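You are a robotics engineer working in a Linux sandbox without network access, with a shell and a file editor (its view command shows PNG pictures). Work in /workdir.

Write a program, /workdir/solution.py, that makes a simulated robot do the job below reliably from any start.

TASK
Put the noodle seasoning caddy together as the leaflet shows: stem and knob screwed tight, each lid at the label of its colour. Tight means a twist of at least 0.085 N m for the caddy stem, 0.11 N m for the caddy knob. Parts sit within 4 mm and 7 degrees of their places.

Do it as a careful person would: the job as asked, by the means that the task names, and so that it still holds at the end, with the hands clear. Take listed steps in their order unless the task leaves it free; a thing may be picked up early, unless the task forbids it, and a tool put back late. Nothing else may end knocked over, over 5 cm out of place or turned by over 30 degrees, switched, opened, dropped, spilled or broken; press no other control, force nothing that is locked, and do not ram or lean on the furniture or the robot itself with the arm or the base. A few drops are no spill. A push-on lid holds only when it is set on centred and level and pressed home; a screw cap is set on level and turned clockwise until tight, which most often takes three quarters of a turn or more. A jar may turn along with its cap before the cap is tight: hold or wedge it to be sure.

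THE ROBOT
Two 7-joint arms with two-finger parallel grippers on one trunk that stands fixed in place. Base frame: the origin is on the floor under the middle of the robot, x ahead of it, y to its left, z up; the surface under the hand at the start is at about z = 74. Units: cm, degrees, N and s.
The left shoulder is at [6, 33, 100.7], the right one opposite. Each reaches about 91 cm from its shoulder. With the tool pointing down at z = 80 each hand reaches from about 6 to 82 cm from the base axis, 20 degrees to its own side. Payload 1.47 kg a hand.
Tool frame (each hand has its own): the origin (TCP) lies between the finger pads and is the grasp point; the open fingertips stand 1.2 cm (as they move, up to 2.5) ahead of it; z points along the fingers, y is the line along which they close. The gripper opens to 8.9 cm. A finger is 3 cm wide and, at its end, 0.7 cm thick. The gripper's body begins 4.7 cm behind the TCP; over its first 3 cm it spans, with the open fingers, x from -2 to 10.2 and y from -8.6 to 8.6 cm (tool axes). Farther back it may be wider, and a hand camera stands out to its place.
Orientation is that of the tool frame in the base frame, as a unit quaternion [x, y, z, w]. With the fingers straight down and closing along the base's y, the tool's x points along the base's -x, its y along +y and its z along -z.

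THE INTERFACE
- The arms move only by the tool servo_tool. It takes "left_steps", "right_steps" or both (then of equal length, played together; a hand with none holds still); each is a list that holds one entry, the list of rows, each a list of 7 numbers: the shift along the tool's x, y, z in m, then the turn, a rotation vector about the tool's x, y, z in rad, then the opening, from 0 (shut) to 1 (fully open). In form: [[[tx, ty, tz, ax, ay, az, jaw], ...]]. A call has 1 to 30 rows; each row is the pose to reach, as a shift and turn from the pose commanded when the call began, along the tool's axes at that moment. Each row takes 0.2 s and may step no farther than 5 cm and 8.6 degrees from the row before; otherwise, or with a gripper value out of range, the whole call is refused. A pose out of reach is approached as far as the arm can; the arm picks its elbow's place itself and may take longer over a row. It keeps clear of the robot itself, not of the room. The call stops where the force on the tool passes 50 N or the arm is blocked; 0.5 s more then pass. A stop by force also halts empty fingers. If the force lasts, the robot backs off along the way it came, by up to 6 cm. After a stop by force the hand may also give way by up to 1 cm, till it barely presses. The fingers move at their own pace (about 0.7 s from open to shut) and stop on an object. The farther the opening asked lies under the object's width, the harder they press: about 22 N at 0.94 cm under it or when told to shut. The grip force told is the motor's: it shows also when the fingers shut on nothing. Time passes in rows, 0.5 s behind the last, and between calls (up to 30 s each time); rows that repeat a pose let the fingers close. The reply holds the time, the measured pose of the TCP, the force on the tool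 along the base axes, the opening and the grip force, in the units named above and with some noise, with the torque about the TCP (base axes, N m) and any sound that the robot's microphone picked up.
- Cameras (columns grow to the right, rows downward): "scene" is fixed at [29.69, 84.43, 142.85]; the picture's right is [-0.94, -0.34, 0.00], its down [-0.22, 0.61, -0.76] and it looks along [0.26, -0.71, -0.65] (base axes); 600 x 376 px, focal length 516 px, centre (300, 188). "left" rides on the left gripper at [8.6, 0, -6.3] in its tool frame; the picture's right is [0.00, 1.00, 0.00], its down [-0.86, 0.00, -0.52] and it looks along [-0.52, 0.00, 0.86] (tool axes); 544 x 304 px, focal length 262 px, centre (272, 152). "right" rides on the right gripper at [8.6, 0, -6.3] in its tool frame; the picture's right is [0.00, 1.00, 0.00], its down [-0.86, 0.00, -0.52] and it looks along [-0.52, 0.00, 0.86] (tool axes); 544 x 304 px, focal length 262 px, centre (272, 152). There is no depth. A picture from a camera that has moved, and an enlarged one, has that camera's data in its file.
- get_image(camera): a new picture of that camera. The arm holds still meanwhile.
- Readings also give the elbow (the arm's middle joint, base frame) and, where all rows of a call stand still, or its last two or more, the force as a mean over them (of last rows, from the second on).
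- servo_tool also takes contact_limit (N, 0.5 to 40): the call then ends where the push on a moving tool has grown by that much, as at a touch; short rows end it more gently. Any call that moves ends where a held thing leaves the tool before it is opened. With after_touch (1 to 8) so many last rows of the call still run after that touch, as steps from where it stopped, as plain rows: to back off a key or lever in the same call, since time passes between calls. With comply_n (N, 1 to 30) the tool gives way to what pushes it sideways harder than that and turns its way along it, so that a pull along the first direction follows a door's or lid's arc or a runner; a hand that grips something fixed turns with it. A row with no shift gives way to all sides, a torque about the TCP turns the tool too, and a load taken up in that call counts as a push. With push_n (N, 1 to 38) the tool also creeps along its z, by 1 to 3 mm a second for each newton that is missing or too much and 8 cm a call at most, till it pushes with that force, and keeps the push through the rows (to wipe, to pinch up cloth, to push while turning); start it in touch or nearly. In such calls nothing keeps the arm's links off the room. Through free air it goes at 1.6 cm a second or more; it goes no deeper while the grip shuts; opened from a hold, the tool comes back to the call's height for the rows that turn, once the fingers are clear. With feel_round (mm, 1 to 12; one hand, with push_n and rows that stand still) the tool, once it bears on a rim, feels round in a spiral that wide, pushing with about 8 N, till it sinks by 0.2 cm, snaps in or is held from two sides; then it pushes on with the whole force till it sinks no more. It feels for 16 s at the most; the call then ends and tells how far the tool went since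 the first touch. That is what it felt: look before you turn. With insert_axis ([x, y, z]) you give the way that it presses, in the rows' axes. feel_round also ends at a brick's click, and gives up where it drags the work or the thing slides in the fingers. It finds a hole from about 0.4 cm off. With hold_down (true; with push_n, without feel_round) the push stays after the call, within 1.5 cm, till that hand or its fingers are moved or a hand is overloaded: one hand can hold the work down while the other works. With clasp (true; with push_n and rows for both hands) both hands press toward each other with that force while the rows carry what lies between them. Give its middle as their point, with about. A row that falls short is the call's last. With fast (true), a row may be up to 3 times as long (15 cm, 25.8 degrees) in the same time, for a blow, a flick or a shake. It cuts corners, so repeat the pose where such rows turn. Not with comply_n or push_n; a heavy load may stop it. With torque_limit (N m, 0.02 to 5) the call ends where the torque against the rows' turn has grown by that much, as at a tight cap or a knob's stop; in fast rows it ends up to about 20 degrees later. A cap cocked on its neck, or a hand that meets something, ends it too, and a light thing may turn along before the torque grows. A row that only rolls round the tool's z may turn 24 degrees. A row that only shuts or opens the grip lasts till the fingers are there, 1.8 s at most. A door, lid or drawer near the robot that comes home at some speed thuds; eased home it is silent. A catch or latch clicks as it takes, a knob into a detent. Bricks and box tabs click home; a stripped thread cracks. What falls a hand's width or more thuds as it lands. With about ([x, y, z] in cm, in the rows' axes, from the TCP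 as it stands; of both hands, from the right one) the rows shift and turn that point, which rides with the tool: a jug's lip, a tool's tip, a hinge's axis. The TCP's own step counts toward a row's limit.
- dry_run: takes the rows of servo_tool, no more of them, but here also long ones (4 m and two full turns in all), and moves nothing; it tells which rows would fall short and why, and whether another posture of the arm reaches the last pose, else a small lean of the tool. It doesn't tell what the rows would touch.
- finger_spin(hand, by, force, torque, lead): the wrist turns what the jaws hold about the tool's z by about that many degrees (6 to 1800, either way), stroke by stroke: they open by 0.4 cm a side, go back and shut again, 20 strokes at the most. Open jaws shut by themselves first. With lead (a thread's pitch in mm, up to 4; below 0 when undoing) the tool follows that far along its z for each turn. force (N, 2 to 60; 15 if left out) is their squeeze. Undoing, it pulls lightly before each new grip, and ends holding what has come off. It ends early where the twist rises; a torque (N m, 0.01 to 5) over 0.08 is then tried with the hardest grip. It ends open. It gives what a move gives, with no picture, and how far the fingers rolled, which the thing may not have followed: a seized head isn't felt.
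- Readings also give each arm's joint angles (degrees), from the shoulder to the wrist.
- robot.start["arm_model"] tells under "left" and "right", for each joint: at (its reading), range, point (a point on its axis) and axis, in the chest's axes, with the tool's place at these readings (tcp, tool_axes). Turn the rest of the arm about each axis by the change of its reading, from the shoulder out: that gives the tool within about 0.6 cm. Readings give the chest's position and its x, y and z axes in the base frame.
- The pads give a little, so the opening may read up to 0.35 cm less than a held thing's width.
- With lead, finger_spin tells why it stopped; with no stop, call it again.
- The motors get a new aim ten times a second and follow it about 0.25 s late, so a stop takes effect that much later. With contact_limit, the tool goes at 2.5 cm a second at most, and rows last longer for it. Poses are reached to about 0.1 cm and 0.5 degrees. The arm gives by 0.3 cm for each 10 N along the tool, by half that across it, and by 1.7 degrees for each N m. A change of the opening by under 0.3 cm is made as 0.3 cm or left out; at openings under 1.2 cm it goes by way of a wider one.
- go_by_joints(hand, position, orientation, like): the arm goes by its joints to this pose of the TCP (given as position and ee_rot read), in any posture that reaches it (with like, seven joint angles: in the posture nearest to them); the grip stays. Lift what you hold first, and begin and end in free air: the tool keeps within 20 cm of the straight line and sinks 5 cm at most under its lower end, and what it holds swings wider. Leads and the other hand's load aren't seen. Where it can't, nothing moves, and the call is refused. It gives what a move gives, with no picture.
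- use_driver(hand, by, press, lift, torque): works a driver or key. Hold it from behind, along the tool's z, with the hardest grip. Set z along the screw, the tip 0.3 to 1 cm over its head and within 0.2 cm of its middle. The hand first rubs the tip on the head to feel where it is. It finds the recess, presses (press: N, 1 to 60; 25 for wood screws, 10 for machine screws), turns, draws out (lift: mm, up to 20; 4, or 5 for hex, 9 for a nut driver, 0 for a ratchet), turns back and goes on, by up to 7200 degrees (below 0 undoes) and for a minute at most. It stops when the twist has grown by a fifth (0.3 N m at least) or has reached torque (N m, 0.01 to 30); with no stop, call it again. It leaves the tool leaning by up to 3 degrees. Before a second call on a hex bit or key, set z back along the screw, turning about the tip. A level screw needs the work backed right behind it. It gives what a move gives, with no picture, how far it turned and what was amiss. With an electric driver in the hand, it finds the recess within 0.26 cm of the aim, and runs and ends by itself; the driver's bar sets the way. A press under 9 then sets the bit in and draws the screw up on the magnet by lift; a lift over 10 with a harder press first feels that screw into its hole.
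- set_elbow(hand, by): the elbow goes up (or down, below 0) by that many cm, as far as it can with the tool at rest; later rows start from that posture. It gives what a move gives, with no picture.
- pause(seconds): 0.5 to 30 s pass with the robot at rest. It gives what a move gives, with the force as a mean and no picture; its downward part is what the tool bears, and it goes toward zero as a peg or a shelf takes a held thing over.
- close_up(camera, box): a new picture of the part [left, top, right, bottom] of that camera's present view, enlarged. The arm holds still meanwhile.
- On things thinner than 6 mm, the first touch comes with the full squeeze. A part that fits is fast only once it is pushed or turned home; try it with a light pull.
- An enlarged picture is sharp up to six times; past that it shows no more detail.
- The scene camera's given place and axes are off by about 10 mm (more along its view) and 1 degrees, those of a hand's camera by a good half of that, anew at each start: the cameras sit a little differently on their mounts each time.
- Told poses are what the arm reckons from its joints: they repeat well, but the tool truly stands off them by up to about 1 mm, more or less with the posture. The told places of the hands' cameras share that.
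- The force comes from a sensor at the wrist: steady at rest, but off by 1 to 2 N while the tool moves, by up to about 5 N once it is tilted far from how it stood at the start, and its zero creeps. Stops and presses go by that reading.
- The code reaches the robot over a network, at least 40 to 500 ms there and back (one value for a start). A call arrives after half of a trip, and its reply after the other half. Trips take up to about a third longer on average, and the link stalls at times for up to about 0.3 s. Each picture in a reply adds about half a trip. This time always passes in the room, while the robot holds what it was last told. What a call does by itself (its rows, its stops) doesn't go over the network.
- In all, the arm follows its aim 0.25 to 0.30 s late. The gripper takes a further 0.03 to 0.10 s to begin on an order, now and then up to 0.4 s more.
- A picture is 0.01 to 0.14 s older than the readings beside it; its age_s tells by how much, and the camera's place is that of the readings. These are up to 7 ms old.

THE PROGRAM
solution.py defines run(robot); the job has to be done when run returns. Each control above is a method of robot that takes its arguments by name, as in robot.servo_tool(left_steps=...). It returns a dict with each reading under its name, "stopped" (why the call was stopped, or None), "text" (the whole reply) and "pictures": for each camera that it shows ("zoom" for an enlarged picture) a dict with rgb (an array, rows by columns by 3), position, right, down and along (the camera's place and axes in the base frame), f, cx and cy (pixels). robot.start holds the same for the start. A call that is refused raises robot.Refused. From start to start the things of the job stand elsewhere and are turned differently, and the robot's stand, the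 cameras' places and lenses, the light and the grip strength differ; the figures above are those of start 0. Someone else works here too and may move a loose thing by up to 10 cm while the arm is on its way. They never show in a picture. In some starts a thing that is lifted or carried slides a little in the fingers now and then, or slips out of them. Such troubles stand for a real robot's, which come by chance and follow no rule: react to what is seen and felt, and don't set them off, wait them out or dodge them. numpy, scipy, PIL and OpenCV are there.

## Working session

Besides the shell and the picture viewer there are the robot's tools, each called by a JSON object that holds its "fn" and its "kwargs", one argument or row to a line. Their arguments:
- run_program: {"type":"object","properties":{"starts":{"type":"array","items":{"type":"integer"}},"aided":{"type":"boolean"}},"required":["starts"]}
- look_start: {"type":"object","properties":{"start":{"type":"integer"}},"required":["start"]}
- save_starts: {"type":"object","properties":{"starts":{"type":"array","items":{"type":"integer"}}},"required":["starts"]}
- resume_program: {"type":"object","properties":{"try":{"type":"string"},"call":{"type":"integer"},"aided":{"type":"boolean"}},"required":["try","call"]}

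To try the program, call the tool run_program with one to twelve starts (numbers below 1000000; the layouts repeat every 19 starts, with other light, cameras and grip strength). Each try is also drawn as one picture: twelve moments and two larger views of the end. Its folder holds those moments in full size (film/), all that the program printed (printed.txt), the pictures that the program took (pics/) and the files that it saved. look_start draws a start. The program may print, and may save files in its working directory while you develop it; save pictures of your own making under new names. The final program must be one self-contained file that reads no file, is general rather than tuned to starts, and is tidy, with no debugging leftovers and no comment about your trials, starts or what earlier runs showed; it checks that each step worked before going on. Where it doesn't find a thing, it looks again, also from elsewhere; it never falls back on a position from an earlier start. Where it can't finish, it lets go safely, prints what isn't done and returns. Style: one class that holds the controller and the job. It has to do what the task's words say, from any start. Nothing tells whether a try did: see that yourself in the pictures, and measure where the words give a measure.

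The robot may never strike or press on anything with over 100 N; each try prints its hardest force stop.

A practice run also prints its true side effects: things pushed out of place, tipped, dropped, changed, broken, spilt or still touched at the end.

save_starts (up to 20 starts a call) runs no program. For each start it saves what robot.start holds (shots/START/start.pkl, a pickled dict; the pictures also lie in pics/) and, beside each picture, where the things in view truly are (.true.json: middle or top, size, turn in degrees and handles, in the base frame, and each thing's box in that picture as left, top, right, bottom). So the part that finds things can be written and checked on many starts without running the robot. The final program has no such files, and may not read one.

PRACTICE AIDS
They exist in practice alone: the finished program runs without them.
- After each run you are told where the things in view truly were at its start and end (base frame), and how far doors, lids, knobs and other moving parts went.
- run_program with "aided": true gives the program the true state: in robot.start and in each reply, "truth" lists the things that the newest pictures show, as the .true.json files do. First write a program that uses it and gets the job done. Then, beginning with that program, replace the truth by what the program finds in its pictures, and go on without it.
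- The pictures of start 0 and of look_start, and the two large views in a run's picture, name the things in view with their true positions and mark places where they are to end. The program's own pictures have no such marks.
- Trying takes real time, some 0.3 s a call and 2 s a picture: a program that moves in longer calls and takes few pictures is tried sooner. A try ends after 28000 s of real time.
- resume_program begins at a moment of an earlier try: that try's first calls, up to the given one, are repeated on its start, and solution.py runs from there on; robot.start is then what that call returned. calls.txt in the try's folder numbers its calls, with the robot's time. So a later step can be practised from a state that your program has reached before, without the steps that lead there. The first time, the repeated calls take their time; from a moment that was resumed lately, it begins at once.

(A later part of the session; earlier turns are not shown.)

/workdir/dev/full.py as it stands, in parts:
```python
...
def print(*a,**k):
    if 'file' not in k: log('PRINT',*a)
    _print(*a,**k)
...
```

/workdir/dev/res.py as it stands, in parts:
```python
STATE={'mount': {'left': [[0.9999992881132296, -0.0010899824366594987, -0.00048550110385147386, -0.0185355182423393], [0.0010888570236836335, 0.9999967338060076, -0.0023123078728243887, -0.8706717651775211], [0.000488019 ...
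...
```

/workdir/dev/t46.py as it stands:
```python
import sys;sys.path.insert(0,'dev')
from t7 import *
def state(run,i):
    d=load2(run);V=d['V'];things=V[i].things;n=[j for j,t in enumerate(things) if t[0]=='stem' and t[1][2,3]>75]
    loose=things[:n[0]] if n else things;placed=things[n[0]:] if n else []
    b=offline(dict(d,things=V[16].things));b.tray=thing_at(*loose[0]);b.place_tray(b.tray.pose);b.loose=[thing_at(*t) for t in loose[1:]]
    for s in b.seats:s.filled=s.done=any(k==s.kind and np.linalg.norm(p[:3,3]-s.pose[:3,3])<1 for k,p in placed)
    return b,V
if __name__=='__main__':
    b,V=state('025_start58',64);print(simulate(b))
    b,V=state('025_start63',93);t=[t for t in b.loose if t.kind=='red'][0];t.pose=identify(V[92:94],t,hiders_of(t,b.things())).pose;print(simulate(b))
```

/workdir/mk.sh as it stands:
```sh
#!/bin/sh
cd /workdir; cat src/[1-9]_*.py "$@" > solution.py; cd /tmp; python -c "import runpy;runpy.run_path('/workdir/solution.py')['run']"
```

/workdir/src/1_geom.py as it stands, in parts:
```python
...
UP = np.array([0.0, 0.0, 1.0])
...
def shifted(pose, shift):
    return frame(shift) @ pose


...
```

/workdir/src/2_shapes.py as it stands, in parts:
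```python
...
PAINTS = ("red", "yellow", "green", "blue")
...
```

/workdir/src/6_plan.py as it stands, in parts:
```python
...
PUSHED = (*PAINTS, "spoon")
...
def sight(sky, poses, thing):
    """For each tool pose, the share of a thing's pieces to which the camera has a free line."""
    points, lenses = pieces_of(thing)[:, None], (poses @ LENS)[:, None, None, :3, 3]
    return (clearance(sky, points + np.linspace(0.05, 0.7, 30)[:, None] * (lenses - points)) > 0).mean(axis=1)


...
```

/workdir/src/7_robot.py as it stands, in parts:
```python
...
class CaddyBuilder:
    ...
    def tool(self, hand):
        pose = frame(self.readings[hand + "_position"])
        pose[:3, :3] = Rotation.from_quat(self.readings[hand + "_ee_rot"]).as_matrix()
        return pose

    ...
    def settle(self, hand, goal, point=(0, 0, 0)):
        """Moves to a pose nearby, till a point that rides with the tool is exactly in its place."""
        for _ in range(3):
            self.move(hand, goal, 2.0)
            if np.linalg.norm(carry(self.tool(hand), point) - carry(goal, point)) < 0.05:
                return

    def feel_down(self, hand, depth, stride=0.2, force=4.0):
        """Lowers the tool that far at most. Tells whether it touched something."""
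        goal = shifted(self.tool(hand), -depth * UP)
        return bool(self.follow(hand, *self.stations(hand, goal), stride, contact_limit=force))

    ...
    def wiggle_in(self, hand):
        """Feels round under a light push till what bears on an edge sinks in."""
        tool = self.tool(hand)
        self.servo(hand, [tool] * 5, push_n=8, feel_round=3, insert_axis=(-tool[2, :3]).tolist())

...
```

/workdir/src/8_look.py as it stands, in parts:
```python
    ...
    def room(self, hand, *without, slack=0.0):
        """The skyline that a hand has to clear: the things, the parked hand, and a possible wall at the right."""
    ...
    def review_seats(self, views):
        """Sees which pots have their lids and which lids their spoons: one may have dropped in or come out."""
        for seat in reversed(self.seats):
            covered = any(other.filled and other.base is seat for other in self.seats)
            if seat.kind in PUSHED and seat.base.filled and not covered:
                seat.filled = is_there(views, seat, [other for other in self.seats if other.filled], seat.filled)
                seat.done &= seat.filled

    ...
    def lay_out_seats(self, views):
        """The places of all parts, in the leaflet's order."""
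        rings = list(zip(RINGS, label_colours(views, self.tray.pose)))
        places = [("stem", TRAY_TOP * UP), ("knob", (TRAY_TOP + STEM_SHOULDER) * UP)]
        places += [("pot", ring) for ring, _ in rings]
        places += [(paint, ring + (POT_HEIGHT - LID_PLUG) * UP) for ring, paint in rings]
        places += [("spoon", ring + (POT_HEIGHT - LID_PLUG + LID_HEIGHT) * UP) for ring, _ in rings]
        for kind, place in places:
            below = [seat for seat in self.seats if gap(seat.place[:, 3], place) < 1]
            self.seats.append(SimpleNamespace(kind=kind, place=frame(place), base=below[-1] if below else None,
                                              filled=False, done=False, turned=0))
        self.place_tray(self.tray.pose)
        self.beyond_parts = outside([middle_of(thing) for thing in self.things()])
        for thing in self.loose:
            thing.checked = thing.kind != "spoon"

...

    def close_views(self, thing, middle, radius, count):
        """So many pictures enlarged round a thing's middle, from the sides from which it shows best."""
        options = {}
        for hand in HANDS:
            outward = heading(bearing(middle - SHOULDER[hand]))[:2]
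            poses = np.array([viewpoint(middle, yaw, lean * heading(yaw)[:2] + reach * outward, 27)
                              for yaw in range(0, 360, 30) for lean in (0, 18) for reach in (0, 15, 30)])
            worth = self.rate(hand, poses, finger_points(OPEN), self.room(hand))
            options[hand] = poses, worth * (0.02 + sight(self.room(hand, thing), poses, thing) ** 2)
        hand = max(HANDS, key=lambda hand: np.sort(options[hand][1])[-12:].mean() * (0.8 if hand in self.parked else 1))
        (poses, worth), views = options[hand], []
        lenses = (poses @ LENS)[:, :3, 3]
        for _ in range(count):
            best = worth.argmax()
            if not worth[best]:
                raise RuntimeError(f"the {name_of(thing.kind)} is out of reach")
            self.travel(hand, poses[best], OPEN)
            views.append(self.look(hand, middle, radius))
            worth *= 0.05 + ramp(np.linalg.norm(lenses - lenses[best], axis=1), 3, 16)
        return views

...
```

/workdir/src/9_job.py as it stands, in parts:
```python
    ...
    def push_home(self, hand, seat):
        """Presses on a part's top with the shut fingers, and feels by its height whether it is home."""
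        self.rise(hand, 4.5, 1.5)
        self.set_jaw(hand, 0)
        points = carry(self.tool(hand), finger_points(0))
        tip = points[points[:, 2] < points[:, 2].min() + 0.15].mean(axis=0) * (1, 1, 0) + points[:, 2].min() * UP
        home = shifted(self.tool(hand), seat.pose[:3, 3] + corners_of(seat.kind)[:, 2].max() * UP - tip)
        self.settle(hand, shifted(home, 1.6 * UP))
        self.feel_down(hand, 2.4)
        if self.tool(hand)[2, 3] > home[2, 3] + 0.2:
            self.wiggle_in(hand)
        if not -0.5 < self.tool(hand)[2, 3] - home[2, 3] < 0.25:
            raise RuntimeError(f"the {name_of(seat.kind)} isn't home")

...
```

View /workdir/v/a.png

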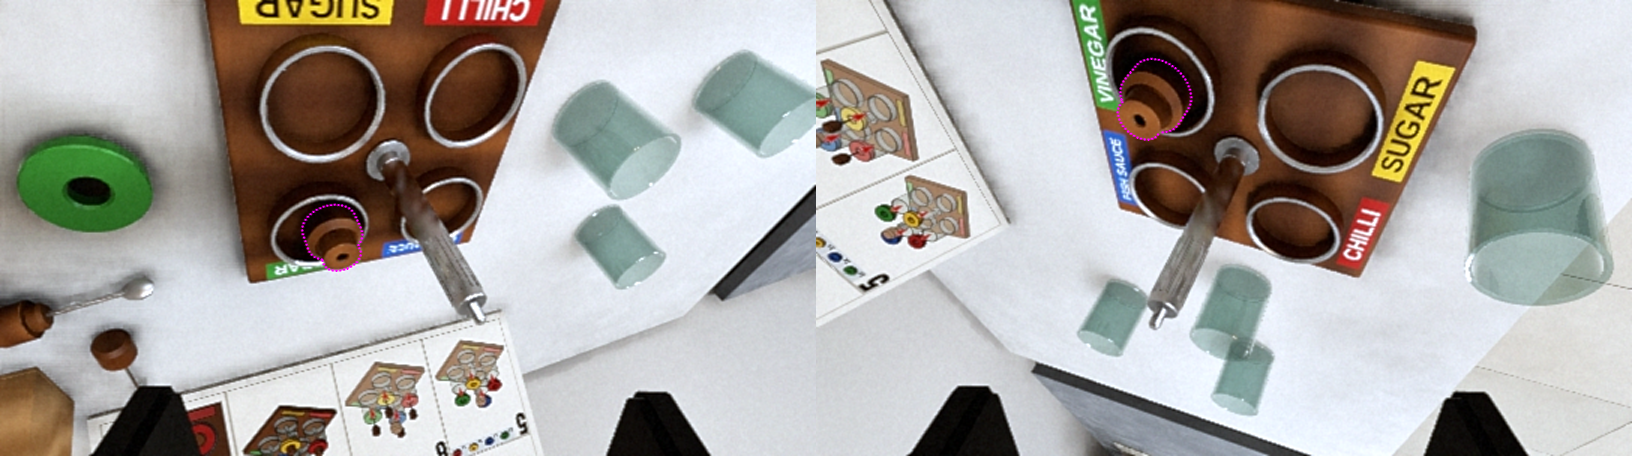

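```bash
cd /workdir && python - <<'E'
def sub(f,a,b):
    s=open(f).read(); assert s.count(a)==1,(f,a,s.count(a)); open(f,'w').write(s.replace(a,b))
sub('src/8_look.py','''    def close_views(self, thing, middle, radius, count):
        """So many pictures enlarged round a thing's middle, from the sides from which it shows best."""''','''    def close_views(self, thing, middle, radius, count):
        """So many pictures enlarged round a thing's middle, from different sides from which it shows well."""''')
sub('src/8_look.py','''            options[hand] = poses, worth * (0.02 + sight(self.room(hand, thing), poses, thing) ** 2)
''','''            if thing is not self.tray:
                worth *= 0.02 + sight(self.room(hand, thing), poses, thing) ** 2
            options[hand] = poses, worth
''')
E
./mk.sh dev/shim.py dev/full.py dev/provoke.py; sed -i 's/^FIRSTS=.*/FIRSTS=[2,3,4,5,2,2,3,4,5,3,4,2,3,4,5,5,2,4,5]/; s/uniform(3,11);PROV\[.h.\]=PROV\[.rng.\].uniform(0,8)/uniform(-4,7);PROV["h"]=PROV["rng"].uniform(0,8)/' dev/provoke.py; ./mk.sh dev/shim.py dev/full.py dev/provoke.py; grep -n "uniform" dev/provoke.py
```

```text
11:    PROV['R']=PROV['rng'].uniform(-4,7);PROV["h"]=PROV["rng"].uniform(0,8)
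```

{"fn": "run_program", "kwargs": {
  "starts": [137,138,139,140,141,142],
  "aided": true
}}

```text
start 137: the program ran to its end; ended at 1430 s after 649 calls; force stops 5, the hardest at 60 N; side effects: nc lid green is still touched; picture: runs/034_start137/film.png
truly, at the start (base frame, cm): caddy tray middle [48.7, 18.7, 75.5], turned -92.0 degrees; seasoning pot middle [44.0, 34.6, 77.4], turned 115.0 degrees; red pot lid middle [54.6, -19.6, 74.8], turned -11.0 degrees; stopper spoon middle [39.3, -19.1, 74.9], turned -101.0 degrees; seasoning pot middle [66.8, 35.1, 77.4], turned 103.0 degrees; yellow pot lid middle [43.9, -0.8, 74.8], turned -145.0 degrees; stopper spoon middle [62.5, 8.5, 74.9], turned -139.0 degrees; seasoning pot middle [56.0, 36.9, 77.4], turned 69.0 degrees; blue pot lid middle [43.7, -11.1, 74.8], turned -104.0 degrees; stopper spoon middle [69.4, 13.1, 74.9], turned -64.0 degrees; seasoning pot middle [60.2, 50.7, 77.4], turned -12.0 degrees; green pot lid middle [52.3, -10.9, 74.8], turned 21.0 degrees; stopper spoon middle [33.8, -13.0, 74.8], turned 88.0 degrees; caddy stem middle [64.1, 1.1, 80.3], turned -52.0 degrees; caddy knob middle [70.9, 23.6, 75.7], turned 69.0 degrees; spoon block middle [64.5, -15.5, 77.9], turned -90.0 degrees
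truly, at the end (base frame, cm): caddy tray middle [48.8, 18.7, 75.5], turned -101.0 degrees; seasoning pot middle [43.8, 15.3, 79.0], turned -25.0 degrees; red pot lid middle [54.6, -19.6, 74.8], turned -11.0 degrees; stopper spoon middle [39.3, -19.1, 74.9], turned -101.0 degrees; seasoning pot middle [45.5, 23.8, 79.0], turned -12.0 degrees; yellow pot lid middle [43.9, -0.8, 74.8], turned -145.0 degrees; stopper spoon middle [62.5, 8.5, 74.9], turned -139.0 degrees; seasoning pot middle [53.8, 22.0, 79.0], turned 77.0 degrees; blue pot lid middle [43.7, -11.1, 74.8], turned -104.0 degrees; stopper spoon middle [69.4, 13.1, 74.9], turned -64.0 degrees; seasoning pot middle [52.2, 13.6, 79.0], turned -75.0 degrees; green pot lid middle [52.6, 13.8, 83.5], turned 108.0 degrees; stopper spoon middle [33.8, -13.0, 74.8], turned 88.0 degrees; caddy stem middle [48.8, 18.7, 81.9], turned 67.0 degrees; caddy knob middle [48.8, 18.7, 88.9], turned 122.0 degrees; spoon block middle [64.5, -15.5, 77.9], turned -90.0 degrees
Setback: the fingers missed the knob
Setback: provoked drop
Setback: provoked drop
Setback: the left hand was stopped in row 1 (left hand): the force on the tool passed its limit at 55 N (the readings are from after the stop); the commanded pose is now the measured one
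Setback: the left hand was stopped in row 1 (left hand): the force on the tool passed its limit at 60 N (the readings are from after the stop); the commanded pose is now the measured one
Setback: the left hand was stopped in row 1 (left hand): the force on the tool passed its limit at 59 N (the readings are from after the stop); the commanded pose is now the measured one
Setback: the left hand was stopped in row 1 (left hand): the force on the tool passed its limit at 57 N (the readings are from after the stop); the commanded pose is now the measured one
Setback: the left hand was stopped in row 1 (left hand): the force on the tool passed its limit at 60 N (the readings are from after the stop); the commanded pose is now the measured one
enough 6

start 138: the program ran to its end; ended at 1693 s after 746 calls; force stops 0; side effects: none; picture: runs/034_start138/film.png
truly, at the start (base frame, cm): caddy tray middle [35.6, 26.9, 75.5], turned -75.0 degrees; seasoning pot middle [38.2, 47.1, 77.4], turned 55.0 degrees; red pot lid middle [40.0, -2.3, 74.8], turned -103.0 degrees; stopper spoon middle [61.2, 3.2, 74.9], turned 176.0 degrees; seasoning pot middle [45.1, 59.7, 77.4], turned -153.0 degrees; yellow pot lid middle [27.2, 5.5, 74.8], turned 108.0 degrees; stopper spoon middle [51.8, 17.6, 74.9], turned -67.0 degrees; seasoning pot middle [67.4, 51.6, 77.4], turned -164.0 degrees; blue pot lid middle [34.0, -12.1, 74.8], turned -172.0 degrees; stopper spoon middle [59.7, -20.4, 74.9], turned 154.0 degrees; seasoning pot middle [53.0, 25.2, 77.4], turned -179.0 degrees; green pot lid middle [45.8, 6.9, 74.8], turned -101.0 degrees; stopper spoon middle [49.8, -21.1, 74.9], turned 150.0 degrees; caddy stem middle [59.6, 19.7, 80.3], turned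 -102.0 degrees; caddy knob middle [54.0, 41.5, 75.7], turned -162.0 degrees; spoon block middle [54.5, -5.5, 77.9], turned -90.0 degrees
truly, at the end (base frame, cm): caddy tray middle [35.4, 27.6, 75.5], turned -81.0 degrees; seasoning pot middle [57.1, 36.2, 77.4], turned 117.0 degrees; red pot lid middle [40.0, -2.3, 74.8], turned -103.0 degrees; stopper spoon middle [61.2, 3.2, 74.9], turned 176.0 degrees; seasoning pot middle [44.6, 49.5, 76.6], turned -173.0 degrees; yellow pot lid middle [27.2, 5.5, 74.8], turned 108.0 degrees; stopper spoon middle [51.8, 17.6, 74.9], turned -67.0 degrees; seasoning pot middle [39.0, 32.6, 79.0], turned -94.0 degrees; blue pot lid middle [34.0, -12.1, 74.8], turned -172.0 degrees; stopper spoon middle [59.7, -20.4, 74.9], turned 154.0 degrees; seasoning pot middle [40.3, 24.2, 79.0], turned -128.0 degrees; green pot lid middle [45.8, 6.9, 74.8], turned -101.0 degrees; stopper spoon middle [49.8, -21.1, 74.9], turned 150.0 degrees; caddy stem middle [35.4, 27.6, 81.9], turned -3.0 degrees; caddy knob middle [35.4, 27.6, 88.9], turned -85.0 degrees; leaflet middle [74.2, 20.8, 87.3], turned -89.0 degrees
Setback: provoked drop
Setback: provoked drop
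Setback: no grip reaches the pot
Setback: no grip reaches the pot
Setback: the pot isn't where it was
enough 4

start 139: the program ran to its end; ended at 1113 s after 460 calls; force stops 0; side effects: none; picture: runs/034_start139/film.png
truly, at the start (base frame, cm): caddy tray middle [57.2, 8.3, 75.5], turned -89.0 degrees; seasoning pot middle [62.3, 29.4, 77.4], turned 156.0 degrees; red pot lid middle [58.9, -21.4, 74.8], turned -99.0 degrees; stopper spoon middle [73.0, 10.8, 74.9], turned -16.0 degrees; seasoning pot middle [58.5, 48.5, 77.4], turned 54.0 degrees; yellow pot lid middle [42.1, -5.4, 74.8], turned 76.0 degrees; stopper spoon middle [77.9, -24.4, 74.9], turned 131.0 degrees; seasoning pot middle [71.2, 27.0, 77.4], turned 0.0 degrees; blue pot lid middle [44.3, -17.0, 74.8], turned 44.0 degrees; stopper spoon middle [68.6, -32.9, 74.9], turned 64.0 degrees; seasoning pot middle [45.5, 24.1, 77.4], turned -22.0 degrees; green pot lid middle [60.6, -7.8, 74.8], turned -113.0 degrees; stopper spoon middle [65.3, -13.8, 74.9], turned -2.0 degrees; caddy stem middle [69.6, -4.3, 80.3], turned -93.0 degrees; caddy knob middle [71.9, 37.0, 75.7], turned -140.0 degrees; spoon block middle [69.5, -20.5, 77.9], turned -90.0 degrees
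truly, at the end (base frame, cm): caddy tray middle [57.1, 8.2, 75.5], turned -94.0 degrees; seasoning pot middle [62.3, 29.4, 77.4], turned 156.0 degrees; stopper spoon middle [73.0, 10.8, 74.9], turned -16.0 degrees; seasoning pot middle [51.1, -9.0, 77.4], turned 26.0 degrees; yellow pot lid middle [42.1, -5.4, 74.8], turned 76.0 degrees; stopper spoon middle [77.9, -24.4, 74.9], turned 131.0 degrees; seasoning pot middle [61.8, 12.2, 79.0], turned -53.0 degrees; blue pot lid middle [44.3, -17.0, 74.8], turned 44.0 degrees; seasoning pot middle [61.1, 3.7, 79.0], turned 137.0 degrees; green pot lid middle [60.6, -7.8, 74.8], turned -113.0 degrees; stopper spoon middle [65.2, -13.8, 74.9], turned -2.0 degrees; caddy stem middle [57.1, 8.2, 81.9], turned 30.0 degrees; caddy knob middle [57.1, 8.2, 88.9], turned -83.0 degrees; leaflet middle [93.6, 11.5, 87.3], turned -82.0 degrees; spoon block middle [69.5, -20.5, 77.9], turned -90.0 degrees
Setback: provoked drop
Setback: provoked drop
enough 4

start 140: the program ran to its end; ended at 1234 s after 456 calls; force stops 0; side effects: none; picture: runs/034_start140/film.png
truly, at the start (base frame, cm): caddy tray middle [48.0, 10.0, 75.5], turned -90.0 degrees; seasoning pot middle [31.9, 5.8, 77.4], turned -134.0 degrees; red pot lid middle [44.0, -12.7, 74.8], turned -92.0 degrees; stopper spoon middle [64.4, 17.0, 74.9], turned 32.0 degrees; seasoning pot middle [32.8, 22.3, 77.4], turned 38.0 degrees; yellow pot lid middle [31.6, -9.1, 74.8], turned -84.0 degrees; stopper spoon middle [28.0, -16.4, 74.9], turned -157.0 degrees; seasoning pot middle [46.0, 28.3, 77.4], turned -136.0 degrees; blue pot lid middle [40.1, -23.1, 74.8], turned -105.0 degrees; stopper spoon middle [62.5, 2.4, 74.9],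 turned -54.0 degrees; seasoning pot middle [47.0, 39.5, 77.4], turned -78.0 degrees; green pot lid middle [49.0, -5.0, 74.8], turned -90.0 degrees; stopper spoon middle [50.0, -7.2, 75.8], turned 13.0 degrees; caddy stem middle [56.6, -7.2, 80.3], turned -115.0 degrees; caddy knob middle [61.0, 37.6, 75.7], turned -154.0 degrees; spoon block middle [59.5, -20.5, 77.9], turned -90.0 degrees
truly, at the end (base frame, cm): caddy tray middle [47.8, 9.8, 75.5], turned -96.0 degrees; seasoning pot middle [52.6, 13.7, 79.0], turned -150.0 degrees; red pot lid middle [44.0, -12.7, 74.8], turned -92.0 degrees; stopper spoon middle [64.4, 17.0, 74.9], turned 32.0 degrees; seasoning pot middle [66.1, -6.2, 77.4], turned 122.0 degrees; yellow pot lid middle [31.6, -9.1, 74.8], turned -84.0 degrees; stopper spoon middle [28.0, -16.4, 74.9], turned -157.0 degrees; seasoning pot middle [43.1, 5.9, 79.0], turned 77.0 degrees; blue pot lid middle [40.1, -23.1, 74.8], turned -105.0 degrees; stopper spoon middle [62.5, 2.4, 74.9], turned -54.0 degrees; seasoning pot middle [51.7, 5.1, 79.0], turned -124.0 degrees; green pot lid middle [49.0, -5.0, 74.8], turned -90.0 degrees; stopper spoon middle [55.7, 28.0, 74.9], turned 152.0 degrees; caddy stem middle [47.8, 9.8, 81.9], turned 5.0 degrees; caddy knob middle [47.8, 9.8, 88.9], turned -74.0 degrees; spoon block middle [59.5, -20.5, 77.9], turned -90.0 degrees
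Setback: provoked drop
Setback: provoked drop
enough 5

start 141: the program ran to its end; ended at 944 s after 366 calls; force stops 0; side effects: none; picture: runs/034_start141/film.png
truly, at the start (base frame, cm): caddy tray middle [52.2, 18.5, 75.5], turned 81.0 degrees; seasoning pot middle [45.8, 59.7, 77.4], turned 32.0 degrees; red pot lid middle [49.1, -16.5, 74.8], turned -69.0 degrees; stopper spoon middle [29.1, 11.3, 75.2], turned -146.0 degrees; seasoning pot middle [47.7, 39.9, 77.4], turned -113.0 degrees; yellow pot lid middle [33.1, 5.3, 74.8], turned -123.0 degrees; stopper spoon middle [65.8, -5.7, 74.9], turned -173.0 degrees; seasoning pot middle [63.6, 49.7, 77.4], turned 86.0 degrees; blue pot lid middle [46.9, -7.3, 74.8], turned -114.0 degrees; stopper spoon middle [59.3, 9.1, 75.9], turned 158.0 degrees; seasoning pot middle [38.0, 36.0, 77.4], turned -91.0 degrees; green pot lid middle [50.0, 2.6, 74.8], turned -108.0 degrees; stopper spoon middle [49.4, -22.9, 74.9], turned 89.0 degrees; caddy stem middle [68.7, 12.2, 80.3], turned -54.0 degrees; caddy knob middle [62.9, 32.9, 75.7], turned 171.0 degrees; spoon block middle [59.5, -10.5, 77.9], turned -90.0 degrees
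truly, at the end (base frame, cm): caddy tray middle [52.0, 18.8, 75.5], turned 77.0 degrees; seasoning pot middle [62.9, 33.1, 77.4], turned 4.0 degrees; red pot lid middle [49.1, -16.5, 74.8], turned -69.0 degrees; stopper spoon middle [29.1, 11.3, 75.2], turned -146.0 degrees; seasoning pot middle [66.0, 5.7, 76.7], turned 70.0 degrees; yellow pot lid middle [33.1, 5.3, 74.8], turned -123.0 degrees; seasoning pot middle [57.2, 22.1, 79.0], turned -78.0 degrees; blue pot lid middle [46.9, -7.3, 74.8], turned -114.0 degrees; stopper spoon middle [40.1, 2.2, 75.2], turned 151.0 degrees; seasoning pot middle [55.3, 13.7, 79.0], turned -153.0 degrees; green pot lid middle [50.0, 2.6, 74.8], turned -108.0 degrees; stopper spoon middle [49.4, -22.9, 74.9], turned 89.0 degrees; caddy stem middle [52.0, 18.8, 81.9], turned 56.0 degrees; caddy knob middle [52.0, 18.8, 88.9], turned -101.0 degrees; leaflet middle [82.9, 11.9, 87.3], turned -90.0 degrees; spoon block middle [59.5, -10.5, 77.9], turned -90.0 degrees
Setback: provoked drop
Setback: provoked drop
enough 4

start 142: the program ran to its end; ended at 1198 s after 493 calls; force stops 0; side effects: none; picture: runs/034_start142/film.png
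truly, at the start (base frame, cm): caddy tray middle [52.9, 17.1, 75.5], turned 63.0 degrees; seasoning pot middle [52.9, 42.3, 77.4], turned 59.0 degrees; red pot lid middle [50.9, -12.5, 74.8], turned -85.0 degrees; stopper spoon middle [44.6, -24.0, 74.9], turned 141.0 degrees; seasoning pot middle [38.4, 54.7, 77.4], turned -6.0 degrees; yellow pot lid middle [31.6, 1.4, 74.8], turned 48.0 degrees; stopper spoon middle [53.5, -21.7, 74.9], turned -177.0 degrees; seasoning pot middle [32.2, 19.2, 77.4], turned 115.0 degrees; blue pot lid middle [35.5, -18.9, 74.8], turned 166.0 degrees; stopper spoon middle [40.6, -7.6, 74.9], turned -49.0 degrees; seasoning pot middle [38.5, 36.6, 77.4], turned 123.0 degrees; green pot lid middle [49.6, -1.6, 74.8], turned -95.0 degrees; stopper spoon middle [66.3, -9.0, 74.9], turned -8.0 degrees; caddy stem middle [58.0, -4.4, 80.3], turned -125.0 degrees; caddy knob middle [57.9, 33.8, 75.7], turned 64.0 degrees; spoon block middle [61.9, -19.3, 77.9], turned -82.0 degrees
truly, at the end (base frame, cm): caddy tray middle [53.3, 16.9, 75.5], turned 59.0 degrees; seasoning pot middle [59.3, 18.4, 79.0], turned 43.0 degrees; red pot lid middle [50.9, -12.5, 74.8], turned -85.0 degrees; stopper spoon middle [44.6, -24.0, 74.9], turned 141.0 degrees; seasoning pot middle [51.8, 22.8, 79.0], turned 83.0 degrees; yellow pot lid middle [31.6, 1.4, 74.8], turned 48.0 degrees; stopper spoon middle [53.5, -21.7, 74.9], turned -177.0 degrees; seasoning pot middle [54.7, 11.1, 79.0], turned 78.0 degrees; blue pot lid middle [35.5, -18.9, 74.8], turned 166.0 degrees; stopper spoon middle [40.6, -7.6, 74.9], turned -49.0 degrees; seasoning pot middle [63.2, 30.1, 77.4], turned -4.0 degrees; green pot lid middle [49.6, -1.6, 74.8], turned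 -95.0 degrees; caddy stem middle [53.3, 16.9, 81.9], turned -5.0 degrees; caddy knob middle [53.3, 16.9, 88.9], turned 150.0 degrees; leaflet middle [81.5, 17.3, 87.3], turned -87.0 degrees
Setback: provoked drop
Setback: provoked drop
enough 5
```

```bash
cd /workdir && cp dev/final_0930.py solution.py; for s in 137 138 139 140 141 142; do echo == $s; grep -h "PROVOKED\|on caddy \[(\|search_caddy\|PRINT Setback\|  inspect [pk]" runs/034_start$s/log.txt | grep -v "provoked drop"| cut -c1-200; done; echo; tail -45 runs/034_start137/log.txt | grep -v ELBOW | cut -c1-220
```

```text
== 137
[401] PRINT Setback: the fingers missed the knob
[445]   inspect knob 46 standing [62.13 29.05 74.  ] axis [0. 0. 1.] 0.94 err [-0.07  0.05  0.  ]
[822] PRINT PROVOKED pot at [45.24 23.73 83.68] tray [48.98 18.82]
[961] PRINT search_caddy True ['pot'] 90 [('pot', array([45.08, 23.84, 75.44]), array([-0.01, -0.05,  1.  ]), array([-0.15,  0.18, -0.16]))]
[1079]   inspect pot 98 standing [66.32 20.99 74.  ] axis [0. 0. 1.] 0.80 err [0.22 0.09 0.  ]
[1177] PRINT PROVOKED green at [52.84 14.08 91.4 ] tray [48.95 18.85]
[1208] PRINT  on caddy [('green pot lid', [52.6, 13.9, 83.4], 85)]
[1227] PRINT Setback: the left hand was stopped in row 1 (left hand): the force on the tool passed its limit at 55 N (the readings are from after the stop); the commanded pose is now the measured one
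[1259] PRINT  on caddy [('green pot lid', [52.5, 13.8, 83.5], 89)]
[1277] PRINT Setback: the left hand was stopped in row 1 (left hand): the force on the tool passed its limit at 60 N (the readings are from after the stop); the commanded pose is now the measured one
[1309] PRINT  on caddy [('green pot lid', [52.5, 13.8, 83.5], 91)]
[1327] PRINT Setback: the left hand was stopped in row 1 (left hand): the force on the tool passed its limit at 59 N (the readings are from after the stop); the commanded pose is now the measured one
[1360] PRINT  on caddy [('green pot lid', [52.4, 13.7, 83.5], 96)]
[1378] PRINT Setback: the left hand was stopped in row 1 (left hand): the force on the tool passed its limit at 57 N (the readings are from after the stop); the commanded pose is now the measured one
[1412] PRINT  on caddy [('green pot lid', [52.5, 13.8, 83.5], 90)]
[1430] PRINT Setback: the left hand was stopped in row 1 (left hand): the force on the tool passed its limit at 60 N (the readings are from after the stop); the commanded pose is now the measured one
== 138
[584] PRINT PROVOKED pot at [40.47 23.65 85.43] tray [35.44 27.03]
[721] PRINT search_caddy True ['pot'] 66 [('pot', array([40.36, 23.68, 75.5 ]), array([-0.03,  0.02,  1.  ]), array([ 0.07, -0.05, -0.1 ]))]
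[808]   inspect pot 74 standing [57.12 36.19 74.  ] axis [0. 0. 1.] 0.83 err [ 0.02 -0.01  0.  ]
[892] PRINT PROVOKED pot at [38.49 32.51 82.14] tray [34.89 27.43]
[1026] PRINT search_caddy True ['pot'] 105 [('pot', array([43.47, 30.06, 79.56]), array([-0.88,  0.43, -0.2 ]), array([ 0.08, -0.07, -0.53]))]
[1026] PRINT  on caddy [('seasoning pot', [40.4, 31.6, 79.4], 65)]
[1103]   inspect pot 113 standing [57.13 51.07 74.  ] axis [0. 0. 1.] 0.78 err [0.03 0.07 0.  ]
[1103] PRINT Setback: no grip reaches the pot
[1240] PRINT search_caddy True ['pot'] 138 []
[1240] PRINT  on caddy [('seasoning pot', [40.4, 31.6, 79.4], 65)]
[1240] PRINT Setback: no grip reaches the pot
[1402] PRINT search_caddy True ['pot'] 166 []
[1402] PRINT  on caddy [('seasoning pot', [40.4, 31.6, 79.4], 65)]
[1438] PRINT Setback: the pot isn't where it was
[1566] PRINT search_caddy True ['pot'] 196 [('pot', array([37.69, 32.9 , 77.7 ]), array([ 0.89, -0.43,  0.14]), array([ 0.32, -0.16, -1.22]))]
[1566] PRINT  on caddy [('seasoning pot', [40.4, 31.6, 79.4], 65)]
[1648]   inspect pot 204 lying [44.16 52.94 76.7 ] axis [ 0.12 -0.99 -0.  ] 0.67 err [-0.02  0.07  0.1 ]
== 139
[586] PRINT PROVOKED pot at [55.76 10.65 93.48] tray [56.82  8.16]
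[614] PRINT  on caddy [('seasoning pot', [52.9, 13.4, 79.7], 25)]
[659] PRINT search_caddy True ['pot'] 52 [('pot', array([53.38, 12.34, 76.45]), array([-0.19,  0.35,  0.92]), array([-0.16,  0.13, -0.13]))]
[659]   inspect pot 55 standing [52.8  17.69 74.  ] axis [0. 0. 1.] 0.40 err [-0.1   4.29 -2.3 ]
[767]   inspect pot 60 standing [51.38 -8.95 74.  ] axis [0. 0. 1.] 0.74 err [-0.02 -0.05  0.  ]
[846] PRINT PROVOKED pot at [61.52 12.52 82.16] tray [56.98  8.54]
[977] PRINT search_caddy True ['pot'] 91 [('pot', array([61.85, 12.31, 75.42]), array([-0.04,  0.01,  1.  ]), array([ 0.02,  0.03, -0.19]))]
[1065]   inspect pot 99 standing [51.05 -8.95 74.  ] axis [0. 0. 1.] 0.79 err [-0.05  0.05  0.  ]
== 140
[703] PRINT PROVOKED pot at [52.37 13.74 87.27] tray [47.66  9.87]
[784] PRINT search_caddy True ['pot'] 61 [('pot', array([52.92, 13.49, 75.49]), array([-0.07,  0.03,  1.  ]), array([ 0.19, -0.21, -0.12]))]
[784]   inspect pot 64 standing [51.55 18.66 74.  ] axis [0. 0. 1.] 0.27 err [-0.95  4.86 -1.6 ]
[874]   inspect pot 69 standing [51.56 35.94 74.  ] axis [0. 0. 1.] 0.84 err [ 0.06 -0.06  0.  ]
[973] PRINT PROVOKED pot at [42.96  5.97 84.52] tray [47.74  9.81]
[1087] PRINT search_caddy True ['pot'] 94 [('pot', array([43.02,  5.66, 75.48]), array([0.01, 0.05, 1.  ]), array([-0.06, -0.18, -0.12]))]
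[1087]   inspect pot 97 standing [42.93  0.12 74.  ] axis [0. 0. 1.] 0.13 err [-0.17 -5.88 -1.6 ]
[1181]   inspect pot 102 standing [66.09 -6.3  74.  ] axis [0. 0. 1.] 0.74 err [-0.01 -0.1   0.  ]
== 141
[610] PRINT PROVOKED pot at [53.57 20.6  93.61] tray [52.08 18.63]
[656]   inspect pot 56 lying [69.1   4.42 76.7 ] axis [-0.94  0.35  0.  ] 0.63 err [-0.08 -0.08  0.  ]
[744] PRINT PROVOKED pot at [57.03 22.08 80.79] tray [51.91 18.87]
[819] PRINT search_caddy True ['pot'] 75 [('pot', array([57.36, 22.02, 75.45]), array([-0.03,  0.01,  1.  ]), array([ 0.07, -0.05, -0.15]))]
[819]   inspect pot 78 standing [71.07  4.42 74.  ] axis [0. 0. 1.] 0.12 err [ 5.07 -1.28  0.7 ]
[903]   inspect pot 83 standing [62.93 33.03 74.  ] axis [0. 0. 1.] 0.79 err [ 0.03 -0.07  0.  ]
== 142
[616] PRINT PROVOKED pot at [54.78 10.89 84.52] tray [53.27 16.88]
[750] PRINT search_caddy True ['pot'] 70 [('pot', array([55.07, 10.77, 75.38]), array([-0.04,  0.04,  1.  ]), array([ 0.23, -0.09, -0.22]))]
[847]   inspect pot 78 standing [60.04 -2.93 74.  ] axis [0. 0. 1.] 0.64 err [0.04 0.07 0.  ]
[934] PRINT PROVOKED pot at [51.9  23.02 80.13] tray [53.44 17.06]
[1064] PRINT search_caddy True ['pot'] 109 [('pot', array([52.05, 22.94, 75.44]), array([-0.03, -0.02,  1.  ]), array([ 0.16,  0.08, -0.16]))]
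[1157]   inspect pot 117 standing [63.25 30.17 74.  ] axis [0. 0. 1.] 0.75 err [0.05 0.07 0.  ]

[1120]   down True [45.09 23.64 76.57] [0.9, 0.7, -0.3]
[1138]   wiggle None [45.29 23.7  75.21] [-3.6, 2.3, 7.3]
[1140]   press (9,) {} [45.34 23.62 75.24] [-4.0, 1.8, 8.8]
[1144] PLAN green stan [ 52.39 -10.87] left SEAT [52.78 14.08] worth 1.00 w 5.5 open 7.7 z 76.8 yaw -50 lean [0. 0.] call 472
[1158]   refit green [104] True 0.85 [ 52.31 -10.9   74.  ] err [0.01 0.   0.  ]
[1168]   shut 5.41 [ 52.33 -10.9   76.84] [1.0, 0.4, -0.2]
[1177] PRINT PROVOKED green at [52.84 14.08 91.4 ] tray [48.95 18.85]
[1178]   call servo_tool None ['heard: thud']
[1179] PRINT Setback: provoked drop
[1208]   tray [105, 112] True 0.79 (array([48.89, 18.78]), np.float64(78.8), array([ 0.19, -0.02,  0.  ]))
[1208]   seats DDDDDDf-------
[1208] recognise [105, 112] missing [] tray(49,19) leaflet(79,9) block(65,-15) red(55,-20) yellow(44,-1) blue(44,-11) spoon(67,12) spoon(61,10) spoon(37,-19) spoon(36,-13)
[1208] PRINT  on caddy [('green pot lid', [52.6, 13.9, 83.4], 85)]
[1208] PRINT return_to green
[1227]   call servo_tool stopped in row 1 (left hand): the force on the tool passed its limit at 55 N (the readings are from after the stop); the commanded pose is now the measured one []
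[1227] PRINT Setback: the left hand was stopped in row 1 (left hand): the force on the tool passed its limit at 55 N (the readings are from after the stop); the commanded pose is now the measured one
[1259]   tray [113, 120] True 0.81 (array([48.83, 18.76]), np.float64(78.8), array([ 0.13, -0.04,  0.  ]))
[1259]   seats DDDDDDf-------
[1259] recognise [113, 120] missing [] tray(49,19) leaflet(79,9) block(65,-15) red(55,-20) yellow(44,-1) blue(44,-11) spoon(67,12) spoon(61,10) spoon(36,-13) spoon(37,-19)
[1259] PRINT  on caddy [('green pot lid', [52.5, 13.8, 83.5], 89)]
[1259] PRINT return_to green
[1277]   call servo_tool stopped in row 1 (left hand): the force on the tool passed its limit at 60 N (the readings are from after the stop); the commanded pose is now the measured one []
[1277] PRINT Setback: the left hand was stopped in row 1 (left hand): the force on the tool passed its limit at 60 N (the readings are from after the stop); the commanded pose is now the measured one
[1309]   tray [121, 128] True 0.82 (array([48.86, 18.76]), np.float64(78.8), array([ 0.16, -0.04,  0.  ]))
[1309]   seats DDDDDDf-------
[1309] recognise [121, 128] missing [] tray(49,19) leaflet(79,9) block(65,-15) red(55,-20) yellow(44,-1) blue(44,-11) spoon(67,12) spoon(61,10) spoon(37,-19) spoon(36,-13)
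[1309] PRINT  on caddy [('green pot lid', [52.5, 13.8, 83.5], 91)]
[1309] PRINT return_to green
[1327]   call servo_tool stopped in row 1 (left hand): the force on the tool passed its limit at 59 N (the readings are from after the stop); the commanded pose is now the measured one []
[1327] PRINT Setback: the left hand was stopped in row 1 (left hand): the force on the tool passed its limit at 59 N (the readings are from after the stop); the commanded pose is now the measured one
[1360]   tray [129, 136] True 0.81 (array([48.84, 18.76]), np.float64(78.7), array([0.14, 0.06, 0.  ]))
[1360]   seats DDDDDDf-------
[1360] recognise [129, 136] missing [] tray(49,19) leaflet(79,9) block(65,-15) red(55,-20) yellow(44,-1) blue(44,-11) spoon(61,10) spoon(67,12) spoon(37,-19) spoon(36,-13)
[1360] PRINT  on caddy [('green pot lid', [52.4, 13.7, 83.5], 96)]
[1360] PRINT return_to green
[1378]   call servo_tool stopped in row 1 (left hand): the force on the tool passed its limit at 57 N (the readings are from after the stop); the commanded pose is now the measured one []
[1378] PRINT Setback: the left hand was stopped in row 1 (left hand): the force on the tool passed its limit at 57 N (the readings are from after the stop); the commanded pose is now the measured one
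[1412]   tray [137, 144] True 0.80 (array([48.85, 18.75]), np.float64(78.7), array([0.05, 0.05, 0.  ]))
[1412]   seats DDDDDDf-------
[1412] recognise [137, 144] missing [] tray(49,19) leaflet(79,9) block(65,-15) red(55,-20) yellow(44,-1) blue(44,-11) spoon(67,12) spoon(61,10) spoon(37,-19) spoon(36,-13)
[1412] PRINT  on caddy [('green pot lid', [52.5, 13.8, 83.5], 90)]
[1412] PRINT return_to green
[1430]   call servo_tool stopped in row 1 (left hand): the force on the tool passed its limit at 60 N (the readings are from after the stop); the commanded pose is now the measured one []
[1430] PRINT Setback: the left hand was stopped in row 1 (left hand): the force on the tool passed its limit at 60 N (the readings are from after the stop); the commanded pose is now the measured one
[1430] min right elbow y -41.2 pictures 145
```

View /workdir/runs/034_start137/film.png

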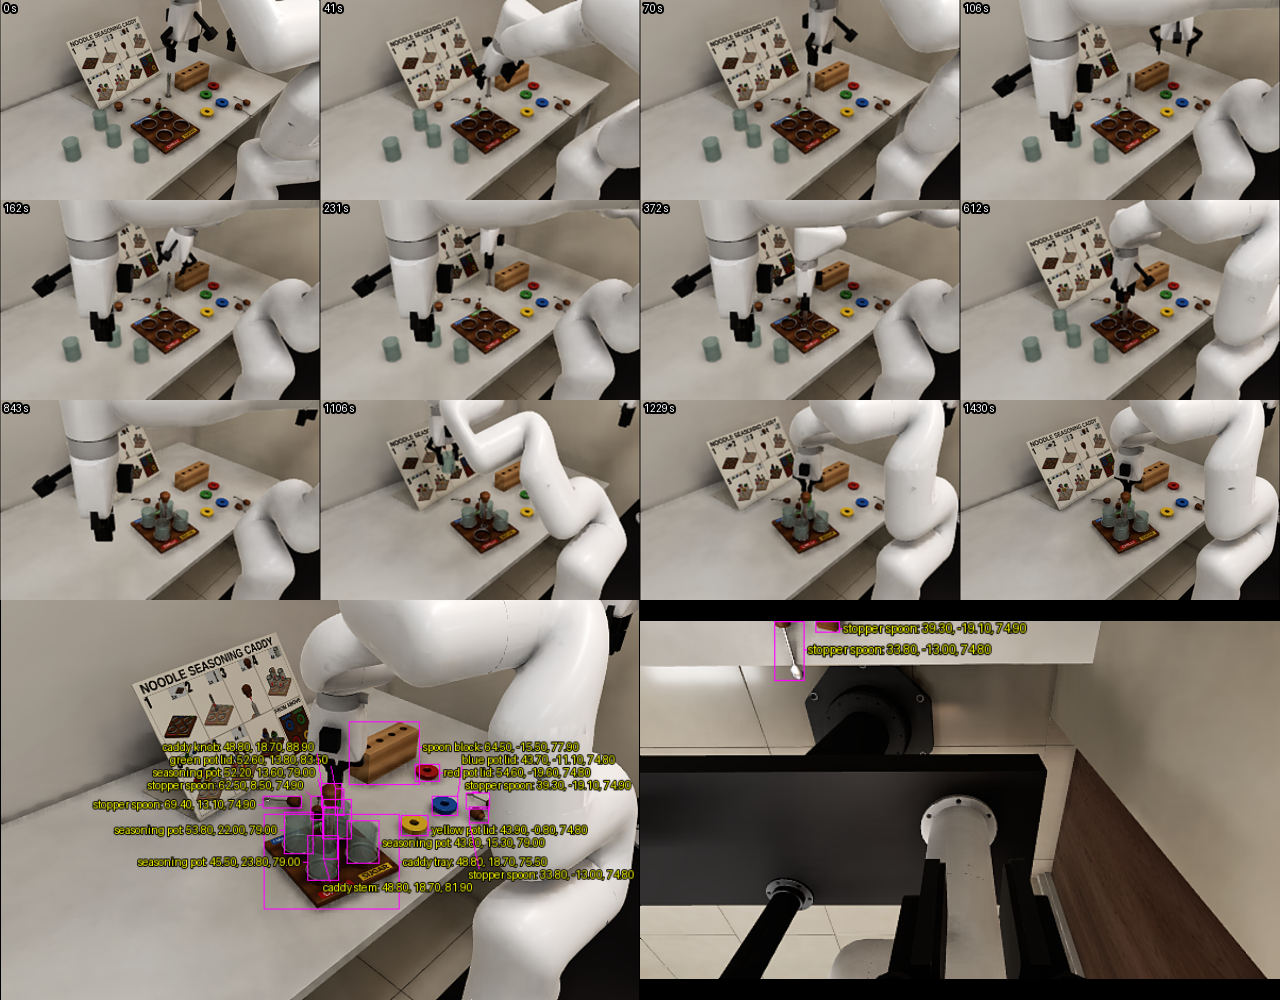

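```bash
cd /workdir && cat dev/mkres.py; ls dev | tr '\n' ' '; tail -190 runs/034_start137/calls.txt | grep -n "11[78][0-9]" | head -12 | cut -c1-150
```

```text
import sys;sys.path.insert(0,'dev')
from t46 import *
b,V=state(sys.argv[1],int(sys.argv[2]));d=load2(sys.argv[1])
S=dict(mount={h:m.tolist() for h,m in d['mount'].items()},white={h:m.tolist() for h,m in d['white'].items()},tray=b.tray.pose.tolist(),
 seats=[(s.kind,s.place.tolist(),s.filled) for s in b.seats],first=[(k,p.tolist()) for k,p in V[16].things])
open('dev/res.py','w').write('STATE='+repr(S)+'''
def run(robot):
    P={h:robot.get_image(camera=h)['pictures'][h] for h in HANDS}
    robot.start['pictures']=P
    b=B[0]=CaddyBuilder(robot);b.calibrated=True;b.setbacks=12
    for h in HANDS:b.mount[h]=np.array(STATE['mount'][h]);b.white[h]=np.array(STATE['white'][h]);b.jaw[h]=b.readings[h+'_opening']
    b.tray=thing_at('tray',np.array(STATE['tray']))
    for k,p,f in STATE['seats']:
        p=np.array(p);below=[s for s in b.seats if gap(s.place[:,3],p[:,3])<1]
        b.seats.append(SimpleNamespace(kind=k,place=p,filled=f,done=f,base=below[-1] if below else None,turned=0))
    b.place_tray(b.tray.pose);b.beyond_parts=outside([middle_of(thing_at(k,np.array(p))) for k,p in STATE['first']])
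    try: b.build()
    except Exception: log(traceback.format_exc());_print('CRASH')
    dump(b)
''')
an.py bad0.pkl bad1.pkl base.py cache_014_start0.pkl cache_014_start2.pkl cache_014_start4.pkl cache_014_start7.pkl cache_old1.pkl cache_old12.pkl cache_old16.pkl cache_old17.pkl cache_old3.pkl cache_old5.pkl cache_old6.pkl cal.pkl e1.py e10.py e2.py e3.py e4.py e5.py e6.py e7.py e8.py e9.py ed.py final_0705.py final_0930.py fit0.py fk.py full.py gv.py held.pkl held2.pkl insp.pkl insp2.pkl lib.py loads.pkl m0.npy m1.npy mkres.py mounts.pkl mp.py ov.py pm.py prof.py provoke.py res.py room.py sets sets.py shim.py sv.py sv2.py sv3.py t1.py t10.py t11.py t12.py t13.py t14.py t15.py t16.py t17.py t18.py t19.py t2.py t20.py t21.py t22.py t23.py t24.py t25.py t26.py t27.py t28.py t29.py t3.py t30.py t31.py t32.py t33.py t34.py t35.py t36.py t37.py t38.py t39.py t4.py t40.py t41.py t42.py t43.py t44.py t45.py t45b.py t46.py t47.py t48.py t49.py t5.py t50.py t51.py t52.py t53.py t6.py t7.py t8.py t9.py 27:486 1173.7 s servo_tool
28:487 1176.0 s servo_tool
29:488 1177.2 s servo_tool
30:489 1178.5 s servo_tool
31:490 1179.3 s servo_tool
32:491 1180.6 s servo_tool
33:492 1182.6 s go_by_joints
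34:493 1184.1 s servo_tool
35:494 1185.8 s go_by_joints
36:495 1187.5 s servo_tool
37:496 1187.6 s get_image
38:497 1189.5 s go_by_joints
```

```bash
cd /workdir && python - <<'E'
def sub(f,a,b):
    s=open(f).read(); assert s.count(a)==1,(f,a,s.count(a)); open(f,'w').write(s.replace(a,b))
sub('src/9_job.py','''        self.settle(hand, shifted(home, 1.6 * UP))
        self.feel_down(hand, 2.4)
        if self.tool(hand)[2, 3] > home[2, 3] + 0.2:
            self.wiggle_in(hand)
        if not -0.5 < self.tool(hand)[2, 3] - home[2, 3] < 0.25:
''','''        self.settle(hand, shifted(home, 4.0 * UP))
        self.feel_down(hand, 4.8)
        if 0.2 < self.tool(hand)[2, 3] - home[2, 3] < 1.6:
            self.wiggle_in(hand)
        if not -0.5 < self.tool(hand)[2, 3] - home[2, 3] < 0.25:
            if seat.kind in PAINTS:
                seat.filled, seat.askew = False, True
''')
sub('src/8_look.py','''        """Sees which pots have their lids and which lids their spoons: one may have dropped in or come out."""
''','''        """Sees which pots have their lids and which lids their spoons: one may have dropped in or come out.

        A lid that was felt to sit askew counts as a loose part till it has been put on anew.
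        """
''')
sub('src/8_look.py','''            if seat.kind in PUSHED and seat.base.filled and not covered:
''','''            if seat.kind in PUSHED and seat.base.filled and not covered and (seat.filled or not seat.askew):
''')
sub('src/8_look.py','filled=False, done=False, turned=0))','filled=False, done=False, askew=False, turned=0))')
sub('dev/mkres.py','turned=0))','askew=False,turned=0))')
E
python dev/mkres.py 034_start137 104 && ./mk.sh dev/shim.py dev/res.py; python -c "
exec(open('dev/res.py').readline());print([(s[0],s[2]) for s in STATE['seats']])"; awk 'length>120{print FILENAME": "FNR}' src/*
```

```text
[('stem', True), ('knob', True), ('pot', True), ('pot', True), ('pot', True), ('pot', True), ('green', False), ('yellow', False), ('blue', False), ('red', False), ('spoon', False), ('spoon', False), ('spoon', False), ('spoon', False)]
```

{"fn": "resume_program", "kwargs": {
  "try": "034_start137",
  "call": 491,
  "aided": true
}}

```text
start 137: the program ran to its end; ended at 2004 s after 419 calls; force stops 0; side effects: none; picture: runs/035_start137/film.png
truly, at the start (base frame, cm): caddy tray middle [48.7, 18.7, 75.5], turned -92.0 degrees; seasoning pot middle [44.0, 34.6, 77.4], turned 115.0 degrees; red pot lid middle [54.6, -19.6, 74.8], turned -11.0 degrees; stopper spoon middle [39.3, -19.1, 74.9], turned -101.0 degrees; seasoning pot middle [66.8, 35.1, 77.4], turned 103.0 degrees; yellow pot lid middle [43.9, -0.8, 74.8], turned -145.0 degrees; stopper spoon middle [62.5, 8.5, 74.9], turned -139.0 degrees; seasoning pot middle [56.0, 36.9, 77.4], turned 69.0 degrees; blue pot lid middle [43.7, -11.1, 74.8], turned -104.0 degrees; stopper spoon middle [69.4, 13.1, 74.9], turned -64.0 degrees; seasoning pot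 middle [60.2, 50.7, 77.4], turned -12.0 degrees; green pot lid middle [52.3, -10.9, 74.8], turned 21.0 degrees; stopper spoon middle [33.8, -13.0, 74.8], turned 88.0 degrees; caddy stem middle [64.1, 1.1, 80.3], turned -52.0 degrees; caddy knob middle [70.9, 23.6, 75.7], turned 69.0 degrees; spoon block middle [64.5, -15.5, 77.9], turned -90.0 degrees
truly, at the end (base frame, cm): caddy tray middle [48.7, 18.8, 75.5], turned -101.0 degrees; seasoning pot middle [43.7, 15.4, 79.0], turned -25.0 degrees; red pot lid middle [45.5, 23.8, 82.5], turned -32.0 degrees; stopper spoon middle [53.9, 22.0, 80.8], turned -75.0 degrees; seasoning pot middle [45.5, 23.8, 79.0], turned -12.0 degrees; yellow pot lid middle [43.8, 15.4, 82.5], turned 113.0 degrees; stopper spoon middle [45.5, 23.8, 80.8], turned -42.0 degrees; seasoning pot middle [53.9, 22.0, 79.0], turned 77.0 degrees; blue pot lid middle [53.9, 22.1, 82.5], turned -56.0 degrees; stopper spoon middle [52.1, 13.9, 80.8], turned -146.0 degrees; seasoning pot middle [52.1, 13.8, 79.0], turned -73.0 degrees; green pot lid middle [52.1, 13.8, 82.5], turned -52.0 degrees; stopper spoon middle [43.8, 15.4, 80.8], turned -159.0 degrees; caddy stem middle [48.7, 18.8, 81.9], turned 67.0 degrees; caddy knob middle [48.7, 18.8, 88.9], turned 122.0 degrees
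Setback: the green lid isn't home
The caddy is put together.
```

```bash
cd /workdir && grep "PRINT\|PLAN green\|inspect green\|home" runs/035_start137/log.txt | cut -c1-170; ./mk.sh && cp solution.py dev/final_new.py && cp -r src src_bak_new && wc -l solution.py && (python -m pyflakes solution.py 2>&1 | head); grep -n "truth\|pickle\|open(\|provok\|debug\|TODO" solution.py; sed -n 1,30p solution.py
```

```text
1875 solution.py
python3.13: No module named pyflakes
1449:        if thing.kind == "pot" and stance_of(thing) == "standing" and not self.feels_open(thing):
1468:    def feels_open(self, pot):
"""Puts the noodle seasoning caddy together: stem, knob, pots, lids, spoons.

Every part is found by matching its known shape to the hand cameras' pictures. Grasps are
chosen with a model of the hand, so that it keeps clear of everything else on the table.
Lengths are in cm, angles in degrees, forces in N and torques in N m.
"""
from collections import Counter
from functools import cache
from types import SimpleNamespace

import cv2
import numpy as np
from scipy.optimize import least_squares, linear_sum_assignment
from scipy.spatial.transform import Rotation

UP = np.array([0.0, 0.0, 1.0])
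TABLE = 74.0


# ---------------------------------------------------------------- geometry

def unit(vector):
    return vector / np.maximum(np.linalg.norm(vector, axis=-1, keepdims=True), 1e-9)


def dot(a, b):
    return (a * b).sum(axis=-1, keepdims=True)


def heading(angle):
```

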